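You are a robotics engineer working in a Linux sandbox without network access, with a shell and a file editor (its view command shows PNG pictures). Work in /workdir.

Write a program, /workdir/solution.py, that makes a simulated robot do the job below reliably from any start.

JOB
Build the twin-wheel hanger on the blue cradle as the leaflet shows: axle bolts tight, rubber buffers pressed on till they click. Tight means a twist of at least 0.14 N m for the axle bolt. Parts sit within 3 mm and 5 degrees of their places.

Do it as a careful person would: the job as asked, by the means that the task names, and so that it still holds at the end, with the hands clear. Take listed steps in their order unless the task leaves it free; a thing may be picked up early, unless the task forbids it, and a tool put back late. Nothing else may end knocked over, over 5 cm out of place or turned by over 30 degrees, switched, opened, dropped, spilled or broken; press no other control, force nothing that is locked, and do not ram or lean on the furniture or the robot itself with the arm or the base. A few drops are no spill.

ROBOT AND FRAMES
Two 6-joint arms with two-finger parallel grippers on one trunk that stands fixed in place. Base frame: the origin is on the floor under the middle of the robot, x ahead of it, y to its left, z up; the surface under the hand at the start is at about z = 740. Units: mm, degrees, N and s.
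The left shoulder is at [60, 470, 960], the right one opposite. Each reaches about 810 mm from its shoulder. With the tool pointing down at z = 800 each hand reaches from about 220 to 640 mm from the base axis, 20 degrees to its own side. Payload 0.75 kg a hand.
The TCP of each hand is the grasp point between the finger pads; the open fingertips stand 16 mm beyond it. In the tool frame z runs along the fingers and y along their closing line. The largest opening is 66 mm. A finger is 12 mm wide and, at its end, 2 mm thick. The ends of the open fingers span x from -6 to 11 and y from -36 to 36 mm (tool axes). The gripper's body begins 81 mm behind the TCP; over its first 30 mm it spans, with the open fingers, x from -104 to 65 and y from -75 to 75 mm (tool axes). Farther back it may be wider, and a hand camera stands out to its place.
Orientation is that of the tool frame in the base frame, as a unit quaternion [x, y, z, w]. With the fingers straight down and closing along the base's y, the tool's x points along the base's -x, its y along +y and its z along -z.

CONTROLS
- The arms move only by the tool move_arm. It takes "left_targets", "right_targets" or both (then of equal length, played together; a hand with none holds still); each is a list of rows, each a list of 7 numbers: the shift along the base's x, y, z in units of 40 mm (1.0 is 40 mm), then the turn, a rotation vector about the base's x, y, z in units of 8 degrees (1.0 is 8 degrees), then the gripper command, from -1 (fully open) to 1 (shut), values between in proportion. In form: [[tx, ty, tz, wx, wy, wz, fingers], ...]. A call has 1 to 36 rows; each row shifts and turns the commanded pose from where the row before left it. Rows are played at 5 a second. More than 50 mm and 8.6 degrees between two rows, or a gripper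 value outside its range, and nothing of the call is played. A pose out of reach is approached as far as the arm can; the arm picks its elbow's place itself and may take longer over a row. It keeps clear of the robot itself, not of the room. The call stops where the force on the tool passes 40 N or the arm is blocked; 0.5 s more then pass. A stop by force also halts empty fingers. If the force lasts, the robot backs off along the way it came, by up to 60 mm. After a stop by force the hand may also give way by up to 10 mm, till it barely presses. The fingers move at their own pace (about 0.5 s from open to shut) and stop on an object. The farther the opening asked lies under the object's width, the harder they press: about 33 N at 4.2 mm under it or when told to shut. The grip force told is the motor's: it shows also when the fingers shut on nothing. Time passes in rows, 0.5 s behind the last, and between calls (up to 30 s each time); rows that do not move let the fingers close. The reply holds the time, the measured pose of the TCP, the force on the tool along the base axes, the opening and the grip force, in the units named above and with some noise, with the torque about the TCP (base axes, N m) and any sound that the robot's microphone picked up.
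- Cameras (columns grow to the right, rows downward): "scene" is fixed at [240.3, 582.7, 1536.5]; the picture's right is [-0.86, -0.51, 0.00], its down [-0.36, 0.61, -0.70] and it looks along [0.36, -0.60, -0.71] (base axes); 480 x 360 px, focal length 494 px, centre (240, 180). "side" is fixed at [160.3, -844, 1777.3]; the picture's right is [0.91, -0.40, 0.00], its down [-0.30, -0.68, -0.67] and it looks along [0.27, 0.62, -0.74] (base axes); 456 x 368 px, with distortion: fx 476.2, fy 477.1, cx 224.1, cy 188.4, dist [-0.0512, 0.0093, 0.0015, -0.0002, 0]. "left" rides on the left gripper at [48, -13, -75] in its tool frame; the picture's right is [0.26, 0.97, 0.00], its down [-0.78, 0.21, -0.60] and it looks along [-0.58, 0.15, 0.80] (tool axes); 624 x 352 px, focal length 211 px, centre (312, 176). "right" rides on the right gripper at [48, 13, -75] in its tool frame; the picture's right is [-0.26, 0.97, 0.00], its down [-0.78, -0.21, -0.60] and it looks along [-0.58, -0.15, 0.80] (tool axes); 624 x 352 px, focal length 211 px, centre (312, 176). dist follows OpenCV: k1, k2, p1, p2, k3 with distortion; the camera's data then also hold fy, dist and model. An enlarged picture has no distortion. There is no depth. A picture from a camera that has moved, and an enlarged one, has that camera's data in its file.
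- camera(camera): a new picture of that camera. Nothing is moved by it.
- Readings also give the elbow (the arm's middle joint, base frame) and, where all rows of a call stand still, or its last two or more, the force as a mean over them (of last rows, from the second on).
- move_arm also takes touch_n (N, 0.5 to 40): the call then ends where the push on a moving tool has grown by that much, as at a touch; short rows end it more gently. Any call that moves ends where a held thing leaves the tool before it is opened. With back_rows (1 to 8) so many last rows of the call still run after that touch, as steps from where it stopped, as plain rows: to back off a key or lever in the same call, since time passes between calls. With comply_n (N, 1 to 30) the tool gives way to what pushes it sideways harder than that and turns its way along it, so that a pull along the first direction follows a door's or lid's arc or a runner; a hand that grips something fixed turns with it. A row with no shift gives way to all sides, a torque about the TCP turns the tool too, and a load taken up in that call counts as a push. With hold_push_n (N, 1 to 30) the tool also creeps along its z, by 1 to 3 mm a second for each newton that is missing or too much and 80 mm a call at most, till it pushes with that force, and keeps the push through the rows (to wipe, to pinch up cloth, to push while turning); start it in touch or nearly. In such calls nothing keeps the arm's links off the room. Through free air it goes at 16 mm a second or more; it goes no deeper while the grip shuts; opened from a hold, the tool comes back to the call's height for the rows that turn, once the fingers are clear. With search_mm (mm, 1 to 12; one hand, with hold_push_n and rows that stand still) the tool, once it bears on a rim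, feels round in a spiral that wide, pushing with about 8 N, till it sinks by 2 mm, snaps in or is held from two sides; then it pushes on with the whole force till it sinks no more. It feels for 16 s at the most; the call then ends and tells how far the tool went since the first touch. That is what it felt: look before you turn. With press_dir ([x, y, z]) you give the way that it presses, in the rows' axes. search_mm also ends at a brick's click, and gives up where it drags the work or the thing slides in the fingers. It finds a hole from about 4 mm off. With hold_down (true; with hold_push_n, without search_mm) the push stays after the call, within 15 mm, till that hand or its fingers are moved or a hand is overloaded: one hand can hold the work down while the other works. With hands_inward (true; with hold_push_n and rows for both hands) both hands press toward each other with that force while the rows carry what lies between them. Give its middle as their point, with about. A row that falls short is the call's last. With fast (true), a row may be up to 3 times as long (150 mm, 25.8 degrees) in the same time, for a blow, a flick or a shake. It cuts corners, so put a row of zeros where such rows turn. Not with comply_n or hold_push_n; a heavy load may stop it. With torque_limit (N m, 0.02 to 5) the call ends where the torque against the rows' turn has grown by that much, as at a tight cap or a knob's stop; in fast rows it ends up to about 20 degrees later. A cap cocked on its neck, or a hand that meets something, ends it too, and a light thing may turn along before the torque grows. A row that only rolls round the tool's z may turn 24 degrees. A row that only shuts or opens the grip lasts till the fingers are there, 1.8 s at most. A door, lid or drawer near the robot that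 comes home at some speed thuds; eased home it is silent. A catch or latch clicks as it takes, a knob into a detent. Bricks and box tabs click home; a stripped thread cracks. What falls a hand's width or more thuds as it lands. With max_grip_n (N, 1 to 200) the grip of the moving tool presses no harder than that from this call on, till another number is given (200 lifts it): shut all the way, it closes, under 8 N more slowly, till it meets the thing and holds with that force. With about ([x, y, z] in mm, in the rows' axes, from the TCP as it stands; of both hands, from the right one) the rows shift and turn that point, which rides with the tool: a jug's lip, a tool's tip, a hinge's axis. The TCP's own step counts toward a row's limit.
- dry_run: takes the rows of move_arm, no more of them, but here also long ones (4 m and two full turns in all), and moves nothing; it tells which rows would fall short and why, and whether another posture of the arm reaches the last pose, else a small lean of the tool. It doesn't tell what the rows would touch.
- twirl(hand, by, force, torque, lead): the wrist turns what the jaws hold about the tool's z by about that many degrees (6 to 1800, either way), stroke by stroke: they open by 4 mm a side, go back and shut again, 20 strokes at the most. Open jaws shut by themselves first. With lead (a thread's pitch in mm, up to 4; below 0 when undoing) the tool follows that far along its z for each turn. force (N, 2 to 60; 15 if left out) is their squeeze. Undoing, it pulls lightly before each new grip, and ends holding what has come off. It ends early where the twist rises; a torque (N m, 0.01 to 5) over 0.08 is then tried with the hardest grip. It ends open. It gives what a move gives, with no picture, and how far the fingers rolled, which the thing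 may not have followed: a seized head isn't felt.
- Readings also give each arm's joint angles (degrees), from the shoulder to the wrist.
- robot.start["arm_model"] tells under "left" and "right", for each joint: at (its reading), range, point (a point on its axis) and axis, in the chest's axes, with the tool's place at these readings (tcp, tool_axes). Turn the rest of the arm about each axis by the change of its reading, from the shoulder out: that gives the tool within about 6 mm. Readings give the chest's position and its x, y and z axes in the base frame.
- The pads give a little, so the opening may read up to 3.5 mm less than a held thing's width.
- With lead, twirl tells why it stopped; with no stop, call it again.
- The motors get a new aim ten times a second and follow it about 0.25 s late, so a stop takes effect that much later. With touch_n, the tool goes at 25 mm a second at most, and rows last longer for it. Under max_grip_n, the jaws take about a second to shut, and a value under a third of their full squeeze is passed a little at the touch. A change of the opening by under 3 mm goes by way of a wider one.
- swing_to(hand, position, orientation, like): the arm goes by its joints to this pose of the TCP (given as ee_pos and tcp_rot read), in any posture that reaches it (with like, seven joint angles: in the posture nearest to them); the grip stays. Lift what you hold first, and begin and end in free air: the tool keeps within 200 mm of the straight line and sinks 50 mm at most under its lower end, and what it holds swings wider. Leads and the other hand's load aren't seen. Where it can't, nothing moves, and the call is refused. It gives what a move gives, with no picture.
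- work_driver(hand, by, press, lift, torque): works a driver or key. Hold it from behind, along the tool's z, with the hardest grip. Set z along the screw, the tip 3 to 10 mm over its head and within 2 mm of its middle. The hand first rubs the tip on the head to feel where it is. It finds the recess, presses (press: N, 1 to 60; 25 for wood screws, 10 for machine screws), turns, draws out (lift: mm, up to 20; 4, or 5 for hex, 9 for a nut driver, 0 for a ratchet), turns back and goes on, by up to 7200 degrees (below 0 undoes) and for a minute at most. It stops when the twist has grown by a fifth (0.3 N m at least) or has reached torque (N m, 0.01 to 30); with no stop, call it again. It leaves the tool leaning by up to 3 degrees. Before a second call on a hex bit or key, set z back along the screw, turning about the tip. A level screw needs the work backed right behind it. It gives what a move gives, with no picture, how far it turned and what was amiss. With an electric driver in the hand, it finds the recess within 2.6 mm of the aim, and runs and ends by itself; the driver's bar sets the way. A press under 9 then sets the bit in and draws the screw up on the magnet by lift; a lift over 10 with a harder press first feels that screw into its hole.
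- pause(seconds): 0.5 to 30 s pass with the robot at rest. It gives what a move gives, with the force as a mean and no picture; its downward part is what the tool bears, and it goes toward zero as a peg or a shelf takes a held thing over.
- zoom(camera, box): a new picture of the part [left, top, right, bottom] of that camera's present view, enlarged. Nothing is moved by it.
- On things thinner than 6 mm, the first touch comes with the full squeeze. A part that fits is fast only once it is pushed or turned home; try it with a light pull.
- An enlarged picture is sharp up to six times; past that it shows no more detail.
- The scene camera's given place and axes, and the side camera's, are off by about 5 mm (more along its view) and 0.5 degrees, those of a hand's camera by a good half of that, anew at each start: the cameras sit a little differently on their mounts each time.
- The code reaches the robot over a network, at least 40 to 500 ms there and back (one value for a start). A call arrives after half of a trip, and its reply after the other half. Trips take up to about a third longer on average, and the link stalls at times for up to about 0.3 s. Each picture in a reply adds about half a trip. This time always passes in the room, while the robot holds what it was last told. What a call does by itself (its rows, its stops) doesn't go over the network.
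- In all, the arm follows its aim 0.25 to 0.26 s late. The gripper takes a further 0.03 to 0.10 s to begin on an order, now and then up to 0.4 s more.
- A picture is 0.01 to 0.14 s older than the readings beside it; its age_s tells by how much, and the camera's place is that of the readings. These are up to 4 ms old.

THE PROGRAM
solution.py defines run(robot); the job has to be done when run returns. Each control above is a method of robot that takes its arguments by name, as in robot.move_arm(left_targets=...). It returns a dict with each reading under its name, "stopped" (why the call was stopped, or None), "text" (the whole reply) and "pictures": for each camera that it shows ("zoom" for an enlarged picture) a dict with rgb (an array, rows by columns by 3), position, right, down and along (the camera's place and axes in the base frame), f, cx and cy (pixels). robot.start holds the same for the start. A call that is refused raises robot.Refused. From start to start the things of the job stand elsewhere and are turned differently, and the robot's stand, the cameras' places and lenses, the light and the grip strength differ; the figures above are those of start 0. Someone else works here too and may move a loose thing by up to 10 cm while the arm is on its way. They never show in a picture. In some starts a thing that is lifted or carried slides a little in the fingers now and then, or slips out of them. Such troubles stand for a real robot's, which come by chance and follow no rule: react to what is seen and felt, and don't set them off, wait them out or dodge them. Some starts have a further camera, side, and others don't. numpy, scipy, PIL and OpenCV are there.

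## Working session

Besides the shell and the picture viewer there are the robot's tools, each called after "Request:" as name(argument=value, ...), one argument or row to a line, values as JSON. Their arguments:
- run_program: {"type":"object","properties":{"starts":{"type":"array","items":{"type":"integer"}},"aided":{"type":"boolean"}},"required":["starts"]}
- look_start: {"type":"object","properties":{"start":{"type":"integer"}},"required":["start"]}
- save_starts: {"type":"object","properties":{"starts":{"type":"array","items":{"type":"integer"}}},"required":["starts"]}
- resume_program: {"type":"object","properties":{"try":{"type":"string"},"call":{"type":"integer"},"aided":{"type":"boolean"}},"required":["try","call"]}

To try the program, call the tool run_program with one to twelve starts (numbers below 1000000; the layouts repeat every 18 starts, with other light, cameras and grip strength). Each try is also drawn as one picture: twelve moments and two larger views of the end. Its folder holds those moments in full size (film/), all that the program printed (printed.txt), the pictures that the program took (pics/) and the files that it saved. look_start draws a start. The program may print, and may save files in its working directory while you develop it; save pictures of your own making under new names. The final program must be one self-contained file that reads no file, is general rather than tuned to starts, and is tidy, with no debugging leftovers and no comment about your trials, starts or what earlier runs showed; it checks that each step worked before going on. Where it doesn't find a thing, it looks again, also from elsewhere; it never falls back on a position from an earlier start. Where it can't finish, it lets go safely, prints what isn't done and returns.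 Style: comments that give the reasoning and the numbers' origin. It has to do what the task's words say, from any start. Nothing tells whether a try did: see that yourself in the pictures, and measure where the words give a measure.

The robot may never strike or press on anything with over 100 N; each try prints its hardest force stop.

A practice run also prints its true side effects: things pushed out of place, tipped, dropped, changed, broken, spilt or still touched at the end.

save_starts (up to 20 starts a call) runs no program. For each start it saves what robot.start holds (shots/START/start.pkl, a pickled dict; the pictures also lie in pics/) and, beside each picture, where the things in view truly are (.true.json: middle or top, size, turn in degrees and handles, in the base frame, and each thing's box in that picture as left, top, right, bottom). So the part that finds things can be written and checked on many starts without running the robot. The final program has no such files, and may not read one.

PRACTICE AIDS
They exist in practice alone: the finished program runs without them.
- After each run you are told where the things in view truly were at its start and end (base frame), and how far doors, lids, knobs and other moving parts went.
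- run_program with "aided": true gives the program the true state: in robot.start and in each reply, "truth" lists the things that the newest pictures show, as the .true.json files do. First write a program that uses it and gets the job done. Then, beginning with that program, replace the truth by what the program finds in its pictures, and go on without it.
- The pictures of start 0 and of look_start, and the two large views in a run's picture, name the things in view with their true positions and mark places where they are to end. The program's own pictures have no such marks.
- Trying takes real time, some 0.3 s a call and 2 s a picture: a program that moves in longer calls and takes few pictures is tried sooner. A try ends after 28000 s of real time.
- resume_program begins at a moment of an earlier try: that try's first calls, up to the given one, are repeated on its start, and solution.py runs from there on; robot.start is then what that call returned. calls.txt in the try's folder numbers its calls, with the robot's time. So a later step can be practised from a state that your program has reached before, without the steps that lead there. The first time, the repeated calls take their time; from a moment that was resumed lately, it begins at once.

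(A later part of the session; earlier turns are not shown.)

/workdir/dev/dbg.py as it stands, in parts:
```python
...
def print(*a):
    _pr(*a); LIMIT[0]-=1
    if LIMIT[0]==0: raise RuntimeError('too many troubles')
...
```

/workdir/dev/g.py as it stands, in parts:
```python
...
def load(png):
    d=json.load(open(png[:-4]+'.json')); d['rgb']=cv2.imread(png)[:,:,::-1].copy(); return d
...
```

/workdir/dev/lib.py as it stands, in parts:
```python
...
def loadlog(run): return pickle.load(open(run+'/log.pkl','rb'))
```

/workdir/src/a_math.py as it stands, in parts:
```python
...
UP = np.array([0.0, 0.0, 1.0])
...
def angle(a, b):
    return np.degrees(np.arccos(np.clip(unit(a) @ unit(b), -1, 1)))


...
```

```bash
cd /workdir; cat dev/notes.py; python3 dev/notes.py '026_*' | tr '|' '\n' | cut -c1-170
```

```text
import pickle,glob,sys
for a in sys.argv[1].split(','):
  for r in sorted(glob.glob(f'/workdir/runs/{a}')):
    L=pickle.load(open(r+'/log.pkl','rb')); lo=int(sys.argv[2]) if len(sys.argv)>2 else 0; hi=int(sys.argv[3]) if len(sys.argv)>3 else 1e9
    print(r.split('/')[-1],' | '.join(f"{e['n']} {e['text']}" for e in L if e['kind']=='note' and lo<=e['n']<=hi))
026_start132 37 frame [-108.   254.2   -6.7] [   0.    -0.7 -175.8] [ 73.8 260.7  -6.7] 
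 41 shift -12 -24 0 
 41 wheel l (-5, (1, 180)) 0.6 
 59 frame [-97.9 279.9  -4.1] [  -7.7   -3.2 -175.1] [ 82.1 286.5 -12.2] 
 62 lift l 15 
 84 hold [-1.6 -0.1 -3.8 -0.9 -0.9  0.3] 
 84 frame [-103.8  279.9    3.7] [  -8.5   -3.1 -175.2] [ 76.  286.3  -5.1] 
 94 frame [-27.   53.6   4. ] [0. 0. 0.] [-27.   53.6   4. ] 
 94 wheel l (-45, (1, 180)) 6.2 
 128 left 1.8 
 133 frame [ 1.4 -3.3  2.3] [-0.1  3.9 -1.4] [ 0.5 -1.   8.6] 
 133 wheel l (-45, (1, 180)) 7.8 
 176 left 0.2 
 181 frame [-0.5 -0.8 -0.2] [-0.2 -0.3 -0.5] [-0.4 -0.1 -0.7] 
 204 wheel l (-40, 'top') 6.2  
 247 wheel off [0.9 0.5 0.4] 
 247 wheel r (-35, 'top') 3.2  
 288 wheel off [-0.1 -0.8  0.4] 
 288 bush r (-15, 'top') 7.9 stage 
 311 bush l (-35, 'top') 3.3  
 359 bush off [-0.3  0.2  0.7] 
 359 bush r (-35, 'top') 2.9  
 410 bush off [0.4 0.3 0.7] 
 410 washer r (-45, 'top') 11.2  
 446 washer off [ 2.2  3.2 -0.1] 
 446 !! lay on the left washer: the washer is not in line with its bush 
 470 washer off [0.2 0.1 0.4] 
 470 washer r (-35, 'top') 2.8  
 506 washer off [ 0.  -0.5  0.3] 
 526 bolt r (-45, 'top') 17.5  
 595 bolt in [-0.1 -0.3  0.2] 
 599 head 0.79 [0.3 0.6 3.1] 
 599 turn l 35 -10 14.1 
 603 head 0.58 [-0.4  0.1  4.1] 
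 664 tight 19 19.1 0.28 29.6 
 668 head 0.6 [-0.8  0.5  0.5] 
 668 bolt r (-55, 'top') 5.6  
 718 bolt in [0.8 0.4 1.2] 
 722 head 0.68 [ 0.1 -0.1  3.8] 
 722 turn r 35 70 14.0 
 727 head 0.65 [-0.6 -0.4  4.1] 
 790 tight 19 19.5 0.2 29.7 
 794 head 0.63 [-0.4 -0.7  0.6] 
 794 buffer r (-10, 'top') 7.5 stage 
 818 buffer l (-35, 'top') 3.1  
 863 buffer True 20 [-2.1  0.9 -2.5] 
 870 buffer off [ 0.   0.8 -0.2] 
 870 yaw 0.40215947697709437 
 870 buffer r (-25, 'top') 1.6  
 916 buffer True 20 [ 0.7  0.8 -1.2] 
 921 buffer off [ 0.1 -0.1 -0.4] 
 921 yaw 0.5305296289749954 
 923 !! The hanger is built.
026_start138 20 frame [-18.7 249.5  -3.9] [-0.1  0.3 27.5] [ -8.5 207.4  -3.4] 
 24 shift -6 30 15 
 24 wheel l (-10, (-1, 180)) 0.9 
 42 frame [-45.5 282.   -4.6] [-4.5 -2.7 42.6] [-20.3 219.5  -5.9] 
 45 lift l 15 
 69 hold [-1.7  0.1 -0.9 -0.2 -5.9 -0.1] 
 72 !! put the frame on its pins: the frame tips in the fingers 
 77 frame [-42.4 286.9  -2.3] [-5.3 -3.6 44.4] [-14.8 222.1  -4.3] 
 80 lift l 15 
 102 hold [-1.  -0.1  0.1 -2.3 -0.4 -0.3] 
 102 frame [-36.8 293.6   7.5] [-0.  -0.3 44.9] [-10.3 229.4   7.2] 
 114 frame [-25.8  54.1   4. ] [0. 0. 0.] [-25.8  54.1   4. ] 
 114 wheel l (-15, (1, 180)) 0.9 
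 143 left 1.7 
 148 frame [ 1.8 -5.1  2.8] [-0.2  5.4 -0.8] [ 0.7 -3.9 11.5] 
 148 wheel l (-20, (1, 180)) 1.0 
 201 left 2.2 
 206 frame [-0.7  1.7 -0. ] [ 0.1 -0.1  0.9] [-0.6  0.3 -0.2] 
 215 wheel l (-10, 'top') 0.5  
 222 !! slide in the left wheel: the wheel is not where it was expected 
 295 wheel l (-25, 'top') 1.5  
 337 wheel off [ 0.1 -0.9  0.4] 
 399 !! slide in the right wheel: no wheel is to be found 
 465 !! slide in the right wheel: no wheel is to be found 
 533 !! slide in the right wheel: no wheel is to be found 
 596 !! slide in the right wheel: no wheel is to be found 
 669 !! slide in the right wheel: no wheel is to be found 
 669 !! print:2132 < run:2058 < dev:2144 < run:2137 RuntimeError: too many troubles
026_start144 20 frame [ 51.3 237.   -4.5] [-4.   4.2 13.4] [ 53.  214.9   2.8] 
 25 lift l 25 
 49 hold [-0.7 -0.1 -0.  -0.9 -1.5 -0.7] 
 49 frame [ 56.1 239.4   0.9] [-3.5  5.5 13.6] [ 57.6 217.2  10.2] 
 59 frame [-26.7  54.8   4. ] [0. 0. 0.] [-26.7  54.8   4. ] 
 59 wheel l (-40, (1, 180)) 6.5 
 73 !! put the frame on its pins: the left arm was stopped in row 25 (left hand): the held thing left the tool; the commanded pose is now the measured one 
 78 frame [ 3.9  1.2 25.9] [ 8.4 -0.8 -0.1] [ 4.1  3.8 24.8] 
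 78 wheel l (-45, (1, 180)) 8.9 
 123 left 1.7 
 128 frame [-0.3 -0.9 -0.2] [-0.   0.  -0.7] [-0.3  0.2 -0.2] 
 128 wheel l (-35, 'top') 3.2  
 172 wheel off [0.2 0.2 0.3] 
 172 wheel r (-35, 'top') 3.5  
 215 wheel off [ 0.2 -0.1  0.1] 
 215 bush r (-20, 'top') 8.5 stage 
 243 bush l (-35, 'top') 3.4  
 293 bush off [-0.  -0.3  1. ] 
 293 bush r (-35, 'top') 3.0  
 359 !! put in the right bush: the bush does not go in 
 401 !! put in the right bush: the right arm was stopped in row 1 (right hand): the held thing left the tool; the commanded pose is now the measured one 
 461 !! put in the right bush: no bush is to be found 
 513 !! put in the right bush: no bush is to be found 
 565 !! put in the right bush: no bush is to be found 
 617 !! put in the right bush: no bush is to be found 
 617 !! print:2132 < run:2058 < dev:2144 < run:2137 RuntimeError: too many troubles
026_start152 74 frame [-20.5 163.9  -4.7] [ -0.2  -0.2 -95.6] [ 79.3 254.3  -5.2] 
 77 shift -6 -24 15 
 77 wheel l (-10, (-1, 180)) 1.0 
 92 frame [-33.4 174.7  -4.4] [  0.5  -0.3 -80.9] [ 43.4 264.6  -4.2] 
 95 frame [-33.6 175.7  -4.7] [  0.3  -0.4 -81. ] [ 43.2 265.6  -4.8] 
 99 shift 6 -12 0 
 99 wheel l (-10, (1, 180)) 0.8 
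 115 frame [-46.1 167.8  -5.3] [  4.7  -4.  -81.2] [ 32.7 258.   -5.2] 
 118 lift l 15 
 141 hold [-1.   0.1 -1.1  0.6 -1.3  0.7] 
 141 frame [-45.9 163.3   4.6] [  5.2  -3.4 -82.6] [ 35. 254.   6.] 
 155 frame [-26.8  54.    4. ] [0. 0. 0.] [-26.8  54.    4. ] 
 155 wheel l (-35, (1, 180)) 3.3 
 194 left 1.9 
 199 frame [ 0.4 -0.5  0. ] [ 0.1 -0.1 -0.4] [ 0.4  0.2 -0.2] 
 199 wheel l (-40, 'top') 4.8  
 242 wheel off [ 0.2 -0.8  0.1] 
 242 wheel r (-25, 'top') 1.6  
 283 wheel off [ 0.7 -0.6  0.2] 
 283 bush r (-45, 'top') 5.6  
 343 bush off [0.4 0.3 0.7] 
 343 bush r (-25, 'top') 1.7  
 390 bush off [0.4 0.1 1.1] 
 390 washer r (-40, 'top') 5.9  
 425 washer off [0.7 0.6 0.1] 
 425 washer r (-25, 'top') 1.6  
 458 washer off [-0.1 -0.5  0.5] 
 458 bolt l (90, 'pinch') 24.8 stage 
 492 bolt l (-55, 'top') 5.7  
 542 bolt in [-0.4 -0.7  1.4] 
 546 head 0.85 [ 0.2 -0.7  2.3] 
 546 turn l 25 -10 7.1 
 550 head 0.64 [0.2 0.  3.3] 
 624 !! tighten the left bolt: the left arm was stopped in row 4 (left hand): the held thing left the tool; the commanded pose is now the measured one 
 629 turn l 25 -10 7.1 
 632 head 0.65 [-1.   0.2  0.4] 
 642 tight 0 19.4 0.34 32.3 
 646 head 0.66 [-0.6  0.   0.1] 
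 646 bolt r (-100, 'shank') 11.0 stage 
 676 bolt l (-50, 'top') 5.8  
 724 bolt in [ 1.   0.7 -0.2] 
 728 head 0.82 [ 0.7 -0.4  3.1] 
 728 turn r 25 70 7.3 
 733 head 0.68 [0.  0.  3.9] 
 796 tight 18 20.0 0.25 33.5 
 800 head 0.59 [-0.9 -0.   0.1] 
 800 buffer r (-30, 'top') 6.8 stage 
 825 buffer l (-15, 'top') 0.8  
 869 buffer True 20 [-1.2  0.2 -2.2] 
 876 buffer off [-0.1  0.2 -0.4] 
 876 yaw -0.29092822100074683 
 876 buffer r (-20, 'top') 0.8  
 916 buffer True 20 [-1.6 -1.2 -2.1] 
 921 buffer off [ 0.1 -0.1 -0.3] 
 921 yaw -0.7883903260582132 
 923 !! The hanger is built.
026_start159 27 frame [-139.6  239.9   -4. ] [  -1.    -0.  -103.5] [-27.6 328.2  -5.1] 
 31 shift 0 6 0 
 31 wheel l (-5, (1, 180)) 0.5 
 46 frame [-135.2  239.5   -5.2] [  -0.2   -0.7 -103.9] [-22.3 327.7  -6. ] 
 49 lift l 15 
 72 hold [-0.6  0.1 -1.2  0.2 -1.1  0.1] 
 72 frame [-137.5  233.9    8.7] [  -0.    -0.4 -103.8] [-24.7 322.2   8.3] 
 85 frame [-26.9  53.3   4. ] [0. 0. 0.] [-26.9  53.3   4. ] 
 85 wheel l (-15, (1, 180)) 1.1 
 115 left 4.2 
 120 frame [ 0.9 -0.8  2.1] [-0.4  4.3 -0.4] [-0.  -0.3  8.9] 
 120 wheel l (-20, (1, 180)) 1.1 
 153 left 0.1 
 158 frame [ 0.3 -0.7 -0.1] [-0.2 -0.  -0.5] [ 0.4  0.1 -0.2] 
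 184 wheel l (-15, 'top') 0.6  
 198 !! slide in the left wheel: the left arm was stopped in row 8 (left hand): the held thing left the tool; the commanded pose is now the measured one 
 205 wheel l (-15, 'top') 0.6  
 245 wheel off [ 0.9 -0.3  0.3] 
 245 wheel r (-40, 'top') 7.3  
 289 wheel off [ 0.2 -0.1  0.2] 
 289 bush r (-25, 'top') 6.4 stage 
 318 bush l (-15, 'top') 0.6  
 370 bush off [ 0.  -0.   0.3] 
 370 bush r (-40, 'top') 6.8  
 419 bush off [0.5 0.1 0.8] 
 419 washer r (-25, 'top') 13.0 stage 
 441 washer l (-15, 'flat') 7.3  
 481 washer off [ 0.5 -0.8  0.1] 
 481 washer r (-40, 'top') 7.1  
 521 washer off [ 0.1 -0.4 -0. ] 
 521 bolt l (-55, 'top') 11.2  
 567 bolt in [-0.9  0.7  0.1] 
 571 head 0.86 [ 0.2 -0.5  3.1] 
 571 turn l 10 0 2.0 
 575 head 0.66 [-0.  -0.1  3.6] 
 639 tight 18 18.7 0.39 33.2 
 643 head 0.62 [-0.1  0.2  0.3] 
 643 bolt l (-55, 'top') 5.6  
 693 bolt in [-0.2  0.   1.3] 
 697 head 0.66 [0.1 0.1 3.3] 
 697 turn l 25 -10 8.3 
 701 head 0.65 [-0.5  0.2  4.4] 
 755 tight 18 19.9 0.23 33.2 
 759 head 0.63 [-0.2  0.9  0.9] 
 759 buffer l (-40, 'top') 5.3  
 799 buffer True 20 [ 0.6  0.1 -0.4] 
 806 buffer off [ 0.1  0.4 -0.3] 
 806 yaw -0.12048704107477996 
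 806 buffer r (-35, 'top') 3.1  
 847 buffer True 20 [ 0.5 -1.6 -1.4] 
 852 buffer off [ 0.  -0.3 -0.4] 
 852 yaw -0.23998290082793627 
 854 !! The hanger is built.
026_start165 31 frame [-26.3 310.5  -4.9] [ 0.5  0.7 72. ] [ 36.4 223.9  -4.5] 
 34 lift l 20 
 59 hold [-0.3  0.2 -1.7  1.1 -0.7 -0.2] 
 59 frame [-25.2 317.6   3.6] [ 1.4  1.6 73. ] [ 38.6 230.6   4.3] 
 70 frame [-28.3  52.8   4. ] [0. 0. 0.] [-28.3  52.8   4. ] 
 70 wheel r (-30, (-1, 180)) 2.7 
 109 left 0.3 
 114 frame [-0.3  1.  -0.2] [ 0.1 -0.1  0.3] [-0.3  0.5 -0.4] 
 122 wheel l (-35, 'top') 2.8  
 128 !! slide in the left wheel: the left arm did not get where it was sent 
 133 wheel l (-35, 'top') 2.9  
 137 !! slide in the left wheel: the left arm did not get where it was sent 
 142 wheel l (-35, 'top') 2.9  
 146 !! slide in the left wheel: the left arm did not get where it was sent 
 151 wheel l (-35, 'top') 2.9  
 155 !! slide in the left wheel: the left arm did not get where it was sent 
 160 wheel l (-35, 'top') 2.9  
 164 !! slide in the left wheel: the left arm did not get where it was sent 
 169 wheel l (-35, 'top') 2.9  
 173 !! slide in the left wheel: the left arm did not get where it was sent 
 178 wheel l (-35, 'top') 2.9  
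 182 !! slide in the left wheel: the left arm did not get where it was sent 
 182 !! print:2132 < run:2058 < dev:2144 < run:2137 RuntimeError: too many troubles
```

```bash
cd /workdir; cat dev/moves.py; python3 dev/moves.py 026_start165 120 138 | cut -c1-260; python3 - <<'E'
import pickle
L=pickle.load(open('/workdir/runs/026_start165/log.pkl','rb'))
for e in L:
    if e['kind']=='move' and 126<=e['n']<=128: print(e['n'],e['text'][:900]); print()
E
```

```text
exec(open('/workdir/dev/lib.py').read())
run=glob.glob(f'/workdir/runs/{sys.argv[1]}')[0]; a=int(sys.argv[2]); b=int(sys.argv[3]); f=lambda v,k=1:' '.join(f'{x:.{k}f}' for x in v)
for e in loadlog(run):
    if not a<=e['n']<=b: continue
    if e['kind']=='move': m=e
    if e['kind']=='play':
        snd=[l for l in m['text'].split('\n') if 'sound' in l or 'heard' in l]
        print(e['n'],e['side'][0],e['by'][:16],'tip',f(app(e['T'],TIP)),'part',f(e['part'][:3,3]) if e['part'] is not None else '-','lag',f((e['aim']-e['q'])[[0,1,2,3,4,5]],2) if e['aim'] is not None else None,'F',f(m['F'],0),'Mz',m['M'][2],'w',e['w'],m['stopped'] or '',*snd)
123 r follow<travel tip 317.0 -469.0 984.2 part - lag -0.33 -0.93 -0.07 -0.17 0.11 -0.14 F 3 -0 1 Mz -0.03 w 65.9 
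125 l follow<travel tip 324.9 -0.6 798.3 part - lag -0.40 1.24 -0.60 0.50 -0.73 -1.32 F -1 6 6 Mz -0.45 w 65.9 
128 l follow<descend tip 321.2 -10.9 800.1 part - lag 0.47 4.95 -1.38 1.04 -2.58 -3.40 F -4 11 15 Mz -1.16 w 65.9 
130 l set_fingers<let_ tip 321.7 -13.1 801.3 part - lag -0.06 -0.60 -0.46 0.19 -0.41 -0.46 F -0 3 4 Mz -0.25 w 65.9 
131 l follow<rise tip 322.0 -15.5 830.0 part - lag -0.03 -2.17 -1.00 -0.07 0.26 0.33 F 0 0 -1 Mz -0.04 w 65.9 
133 r set_fingers<let_ tip 315.6 -469.5 983.3 part - lag 0.16 -0.14 -0.76 -0.09 0.08 0.19 F -1 -0 -1 Mz 0.02 w 65.9 
134 l follow<travel tip 320.3 -7.8 800.5 part - lag 0.49 1.19 0.40 0.66 -1.34 -1.12 F -2 3 10 Mz -0.17 w 65.9 
137 l follow<descend tip 320.3 -7.6 800.2 part - lag 0.71 5.01 -0.47 1.50 -4.09 -3.17 F -2 3 9 Mz -0.32 w 65.9 
128 time: 173.9
left_ee_pos: [310.6, 7.7, 804.1]
left_tcp_rot: [0.937, 0.222, 0.261, -0.068]
left_wrist_force: [-3.7, 10.7, 14.9]
left_moment: [-0.83, 1.88, -1.16]
left_gripper_width: 65.9
left_finger_force: 0.1
left_joint angles: [72.7, 49.6, 0.0, 67.1, -32.4, 72.7, -68.2]
left_elbow: [138.9, 215.0, 1108.9]
left hand out of reach, approached as far as the arm can: row 3 (row 3: the arm would meet the robot's body; short by 10.0 mm and 0.0 degrees)
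right_ee_pos: [316.9, -463.1, 1001.1]
right_tcp_rot: [-0.03, 0.999, -0.015, 0.015]
right_wrist_force: [1.7, 0.4, 0.9]
right_moment: [0.0, 0.02, -0.02]
right_gripper_width: 65.9
right_finger_force: 0.0
right_joint angles: [2.9, -19.1, 0.0, 121.1, -1.8, 76.4, -0.2]
right_elbow: [18.2, -472.0, 1262.8]
left joints allow a turn about the tool's z of: [0.0, -240.0]
chest position: [-0.0, -0.1, 959.8]
chest axes: [[1.0, 0.0, 0.0], [0.0, 1.0, 0.0], [0.0, 
```

View /workdir/runs/026_start138/film.png

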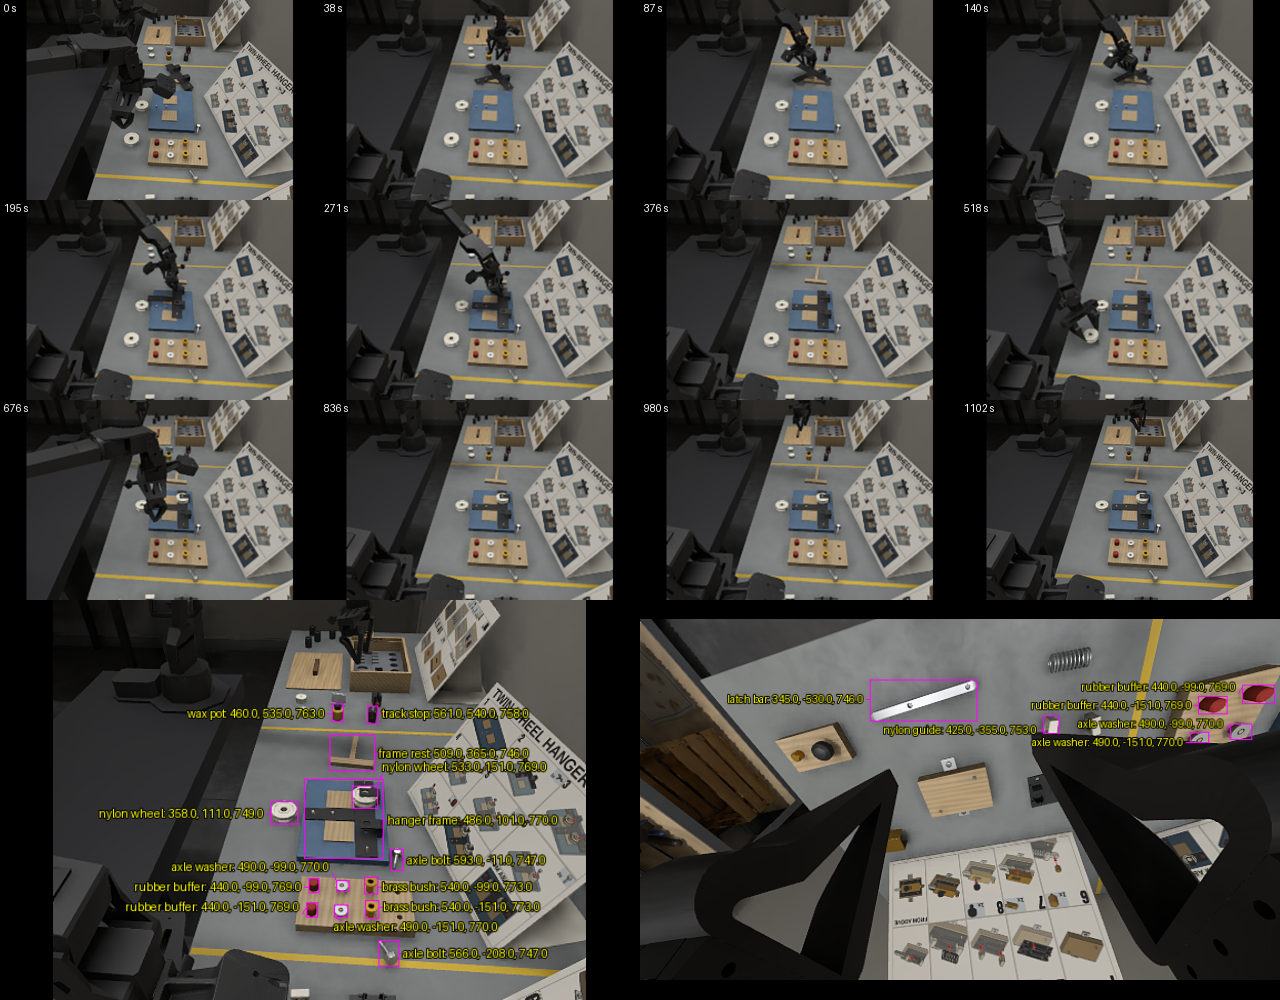

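View /workdir/runs/026_start165/film.png

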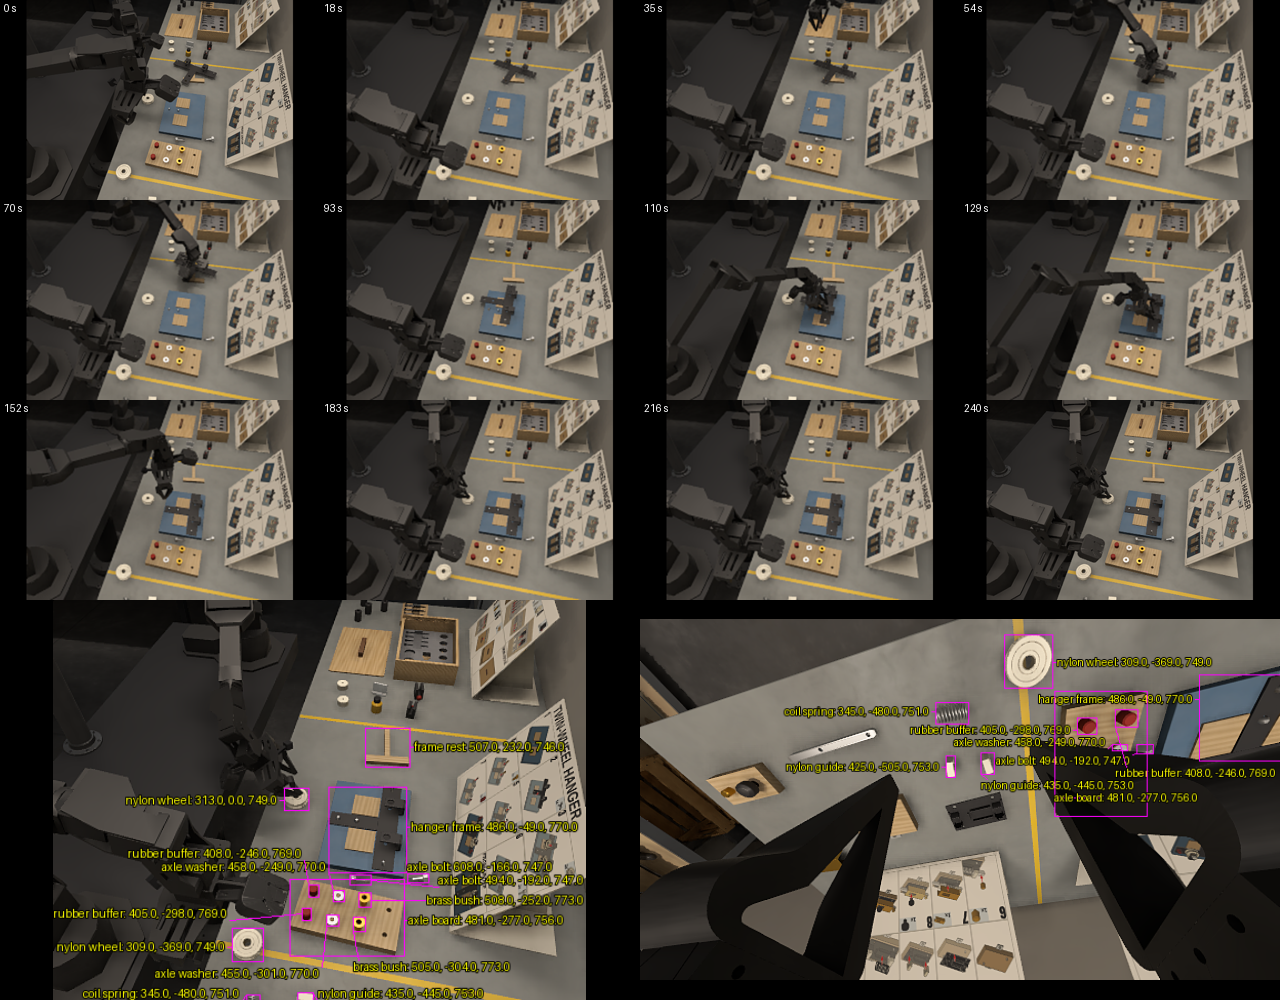

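```bash
cd /workdir; cat dev/fits.py dev/show.py dev/lib.py; python3 dev/fits.py 026_start138 206 240 | cut -c1-220
```

```text
exec(open('/workdir/dev/lib.py').read())
run=glob.glob(f'/workdir/runs/{sys.argv[1]}')[0]; a=int(sys.argv[2]) if len(sys.argv)>2 else 0; b=int(sys.argv[3]) if len(sys.argv)>3 else 1e9
np.set_printoptions(precision=1)
f=lambda v:' '.join(f'{x:.1f}' for x in v)
for e in loadlog(run):
    if e['kind']=='fit' and a<=e['n']<=b and not e['by'].startswith(('identify','find_m')):
        print(e['calls'],e['by'][:7],' '.join(f"{d['name']} {r[0]:.2f}/{r[1]}" for d,r in zip(e['bodies'],e['res'])),'|',' | '.join(f(m) for m in e['moved']))
    if e['kind']=='mark' and a<=e['n']<=b: print('MARK',e['name'],e['n'])
exec(open('/workdir/dev/lib.py').read())
# usage: show.py run:call[:w] ...   overlay of the last fit that used this picture call
ims=[]; cols=2; scale=1
for a in sys.argv[1:]:
    if a.startswith('c='): cols=int(a[2:]); continue
    if a.startswith('s='): scale=float(a[2:]); continue
    run,c,*o=a.split(':'); run=glob.glob(f'/workdir/runs/{run}')[0]; c=int(c); L=loadlog(run)
    es=[e for e in L if e['kind']=='fit' and c in e['calls']]
    if not es or 'raw' in o: ims.append(label(picof(run,c).rgb,c)); continue
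    e=es[-1]; v=viewof(run,e); p=v.pictures[e['calls'].index(c)]
    B=[mkbody(d) for d in e['bodies']+e['scene']]
    ims.append(label(overlay(v,p,B),c))
sheet(ims,cols,scale=scale)
import glob as _g
for _f in sorted(_g.glob('/workdir/src/[a-y]_*.py')): exec(compile(open(_f).read(),_f,'exec'))
import json,pickle,glob,sys,time
np.set_printoptions(precision=2,suppress=True,linewidth=200)
def loadpic(png):
    d=json.load(open(png[:-4]+'.json')); d['rgb']=cv2.imread(png)[:,:,::-1].copy(); return d
def overlay(view,pic,bodies,scene=(),s=1):
    im=cv2.resize(pic.rgb,None,fx=s,fy=s,interpolation=cv2.INTER_CUBIC).copy()
    for b in bodies:
        e=Edges(view,pic,b,list(bodies)+list(scene))
        if not len(e): continue
        pl,cl=e.peaks(3); ok=((abs(pl)<1.3)&(cl>.25)).any(1)
        for (u,v),k in zip(e.uv*s,ok): cv2.circle(im,(int(u),int(v)),0 if s==1 else 1,(0,255,0) if k else (255,0,255),-1)
    return im
def sheet(ims,cols,out='/workdir/dev/m.png',scale=1):
    w=max(i.shape[1] for i in ims);h=max(i.shape[0] for i in ims)
    M=np.zeros(((len(ims)+cols-1)//cols*h,w*cols,3),np.uint8)
    for k,i in enumerate(ims): M[k//cols*h:k//cols*h+i.shape[0],k%cols*w:k%cols*w+i.shape[1]]=i
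    if scale!=1: M=cv2.resize(M,None,fx=scale,fy=scale,interpolation=cv2.INTER_AREA)
    cv2.imwrite(out,M[:,:,::-1])
def mkbody(d):
    n=d['name']
    if n=='finger':
        mkbody.k=1-getattr(mkbody,'k',1); b=make_fingers(0,np.eye(4))[mkbody.k]; b.T=d['T'].copy(); return b
    b={'cradle':make_cradle,'frame':make_frame,'board':make_board,'rest':make_rest}.get(n,lambda:Part(n))(); b.T=d['T'].copy(); b.held=d.get('held',False); return b
def picof(run,call):
    return Picture(loadpic(picfile(run,call)))
@lru_cache
def _picmap(run):
    calls=[int(l.split()[0]) for l in open(run+'/calls.txt') if len(l.split())>3 and l.split()[0].isdigit() and l.split()[3] in('camera','zoom')]
    files=sorted((f for f in glob.glob(run+'/pics/*.png') if not f.split('/')[-1].startswith('000')),key=lambda f:int(f.split('/')[-1].split('_')[0]))
    return dict(zip(calls[::-1],files[::-1]))
def picfile(run,call): return _picmap(run)[call]
def viewof(run,e):
    ps=[picof(run,c) for c in e['calls']]; v=View(ps[0],e['T'].copy()); v.pictures=ps; v.grey=e['grey']
    v.fingers=[Body('finger',f.shapes,f.hiding,T) for f,T in zip(make_fingers(0,np.eye(4)),e['fingers'])]
    for p in ps:
        if v.fingers: v.mask_fingers(p)
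    return v
def crop(im,uv,r,size=200):
    u,v=map(int,uv); r=int(r); p=cv2.copyMakeBorder(im,r,r,r,r,cv2.BORDER_CONSTANT); u=min(max(u,0),im.shape[1]); v=min(max(v,0),im.shape[0])
    return cv2.resize(p[v:v+2*r,u:u+2*r],(size,size),interpolation=cv2.INTER_AREA if 2*r>size else cv2.INTER_CUBIC)
def label(im,t): 
    im=im.copy(); cv2.putText(im,str(t),(2,11),0,.4,(255,255,0),1); return im
def loadlog(run): return pickle.load(open(run+'/log.pkl','rb'))
[205, 206] sight cradle 0.85/328 | 0.5 -0.9 0.3 -0.0 0.1 -0.1
[205, 206] locate frame 0.82/640 | -0.7 1.1 -0.1 0.1 -0.1 0.9 | 0.0 -0.0 0.0 -0.0 -0.0 -0.0
MARK put the frame on its pins 206
[210] orient cradle 1.00/113 | 0.3 -0.7 0.4 -0.0 0.2 -0.1
[214] orient cradle 0.96/26 | -0.0 1.7 0.0 0.4 0.0 0.1
[218, 219] sight cradle 0.95/216 frame 0.82/127 | -1.6 -0.5 0.6 0.3 -0.1 -0.1 | 0.2 0.1 -0.0 -0.0 0.0 -0.1
[218, 219] locate wheel 0.20/228 | 0.1 1.1 0.0 -0.0 -0.0 -0.0 | -0.0 -0.0 -0.0 0.0 -0.0 0.0
[218, 219] locate wheel 0.20/220 | -1.1 14.5 0.2 -0.0 0.0 0.0 | -0.0 -0.1 -0.1 0.0 -0.0 0.0
[221, 222] sight cradle 0.96/218 frame 0.91/138 | -1.2 -0.5 1.0 0.1 -0.2 0.0 | -0.0 0.1 -0.0 -0.0 0.0 0.0
[221, 222] locate wheel 0.16/225 | -0.0 -1.5 -0.1 0.0 0.0 0.0 | 0.0 0.1 0.1 -0.0 0.0 -0.0
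[221, 222] locate wheel 0.16/226 | -0.1 -1.8 -0.0 -0.0 0.0 -0.0 | 0.0 0.0 0.0 -0.0 0.0 -0.0
[229] orient cradle 0.99/163 | -0.5 0.2 0.3 0.2 0.0 0.0
[233] orient cradle 0.99/101 | 1.1 2.5 -0.2 0.6 -0.2 -0.3
[236] orient cradle 1.00/89 | -0.5 0.3 -0.1 0.1 0.1 0.1
[240] orient cradle 0.96/23 | -0.2 0.4 0.1 0.2 0.1 0.1
```

```bash
cd /workdir; python3 - <<'E'
exec(open('/workdir/dev/lib.py').read())
L=loadlog('/workdir/runs/026_start138')
for e in L:
    if e['kind']=='fit' and e['by'].startswith('identify_p') and e['n']<330 and e['bodies'][0]['name']=='wheel':
        print(e['calls'],e['bodies'][0]['name'],e['res'],e['before'][0][:3,3],e['bodies'][0]['T'][:3,3],round(angle(e['bodies'][0]['T'][:3,2],UP)))
E
python3 dev/show.py 026_start138:218 026_start138:219 026_start138:229 026_start138:233:raw
```

```text
[13, 16] wheel [(0.25161290322580643, 155)] [702.54 -52.65 752.  ] [696.8  -57.61 751.23] 0
[13, 17] wheel [(0.7123287671232876, 73)] [344.26 105.44 757.19] [343.82  96.01 756.72] 0
[210, 211] wheel [(0.23376623376623376, 154)] [709.51 -50.98 740.  ] [708.5  -51.39 739.93] 0
[210, 212] wheel [(0.15151515151515152, 132)] [ 672.59 -586.26  740.  ] [ 667.63 -582.54  739.41] 0
[214, 215] wheel [(1.0, 169)] [330.03 -78.81 740.  ] [329.87 -80.39 738.37] 0
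[229, 230] wheel [(0.30612244897959184, 196)] [337.97 113.93 783.5 ] [341.28 113.06 782.85] 0
[236, 237] wheel [(0.38028169014084506, 142)] [338.02 128.01 783.5 ] [339.35 136.77 783.2 ] 0
[240, 241] wheel [(0.3333333333333333, 159)] [337.9   80.11 783.5 ] [333.82  72.84 782.8 ] 0
[240, 242] wheel [(0.28368794326241137, 141)] [714.31 -54.21 740.  ] [711.77 -58.55 739.44] 0
[245, 246] wheel [(0.6015037593984962, 133)] [337.98 140.94 757.19] [342.51 127.89 758.37] 0
[251, 252] wheel [(0.42990654205607476, 107)] [344.46  92.19 783.5 ] [340.39  84.06 783.01] 0
[251, 253] wheel [(0.24539877300613497, 163)] [711.99 -54.31 740.  ] [711.07 -52.79 739.93] 0
[259, 260] wheel [(0.2597402597402597, 154)] [712.56 -50.94 740.  ] [710.   -51.82 739.61] 0
[259, 261] wheel [(0.21212121212121213, 132)] [ 675.64 -586.21  740.  ] [ 674.89 -584.39  739.76] 0
[263, 264] wheel [(0.3698630136986301, 146)] [ 683.56 -431.48  740.  ] [ 683.15 -428.76  739.78] 0
[263, 265] wheel [(0.1875, 144)] [ 705.08 -333.1   740.  ] [ 705.23 -338.    739.95] 0
[263, 266] wheel [(0.23529411764705882, 136)] [ 760.42 -400.74  740.  ] [ 752.41 -399.62  738.96] 0
[272, 273] wheel [(0.3670886075949367, 158)] [ 675.75 -425.3   740.  ] [ 677.84 -427.24  740.14] 0
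[272, 274] wheel [(0.2275449101796407, 167)] [ 681.9  -333.01  740.  ] [ 679.   -334.65  739.78] 0
[277, 278] wheel [(0.14204545454545456, 176)] [698.71 203.19 740.  ] [691.41 201.2  739.56] 0
[281, 282] wheel [(0.2152777777777778, 144)] [ 680.23 -450.94  740.  ] [ 677.61 -455.45  740.47] 0
[288, 289] wheel [(0.2765957446808511, 141)] [ 677.21 -515.66  740.  ] [ 678.22 -521.85  740.28] 0
```

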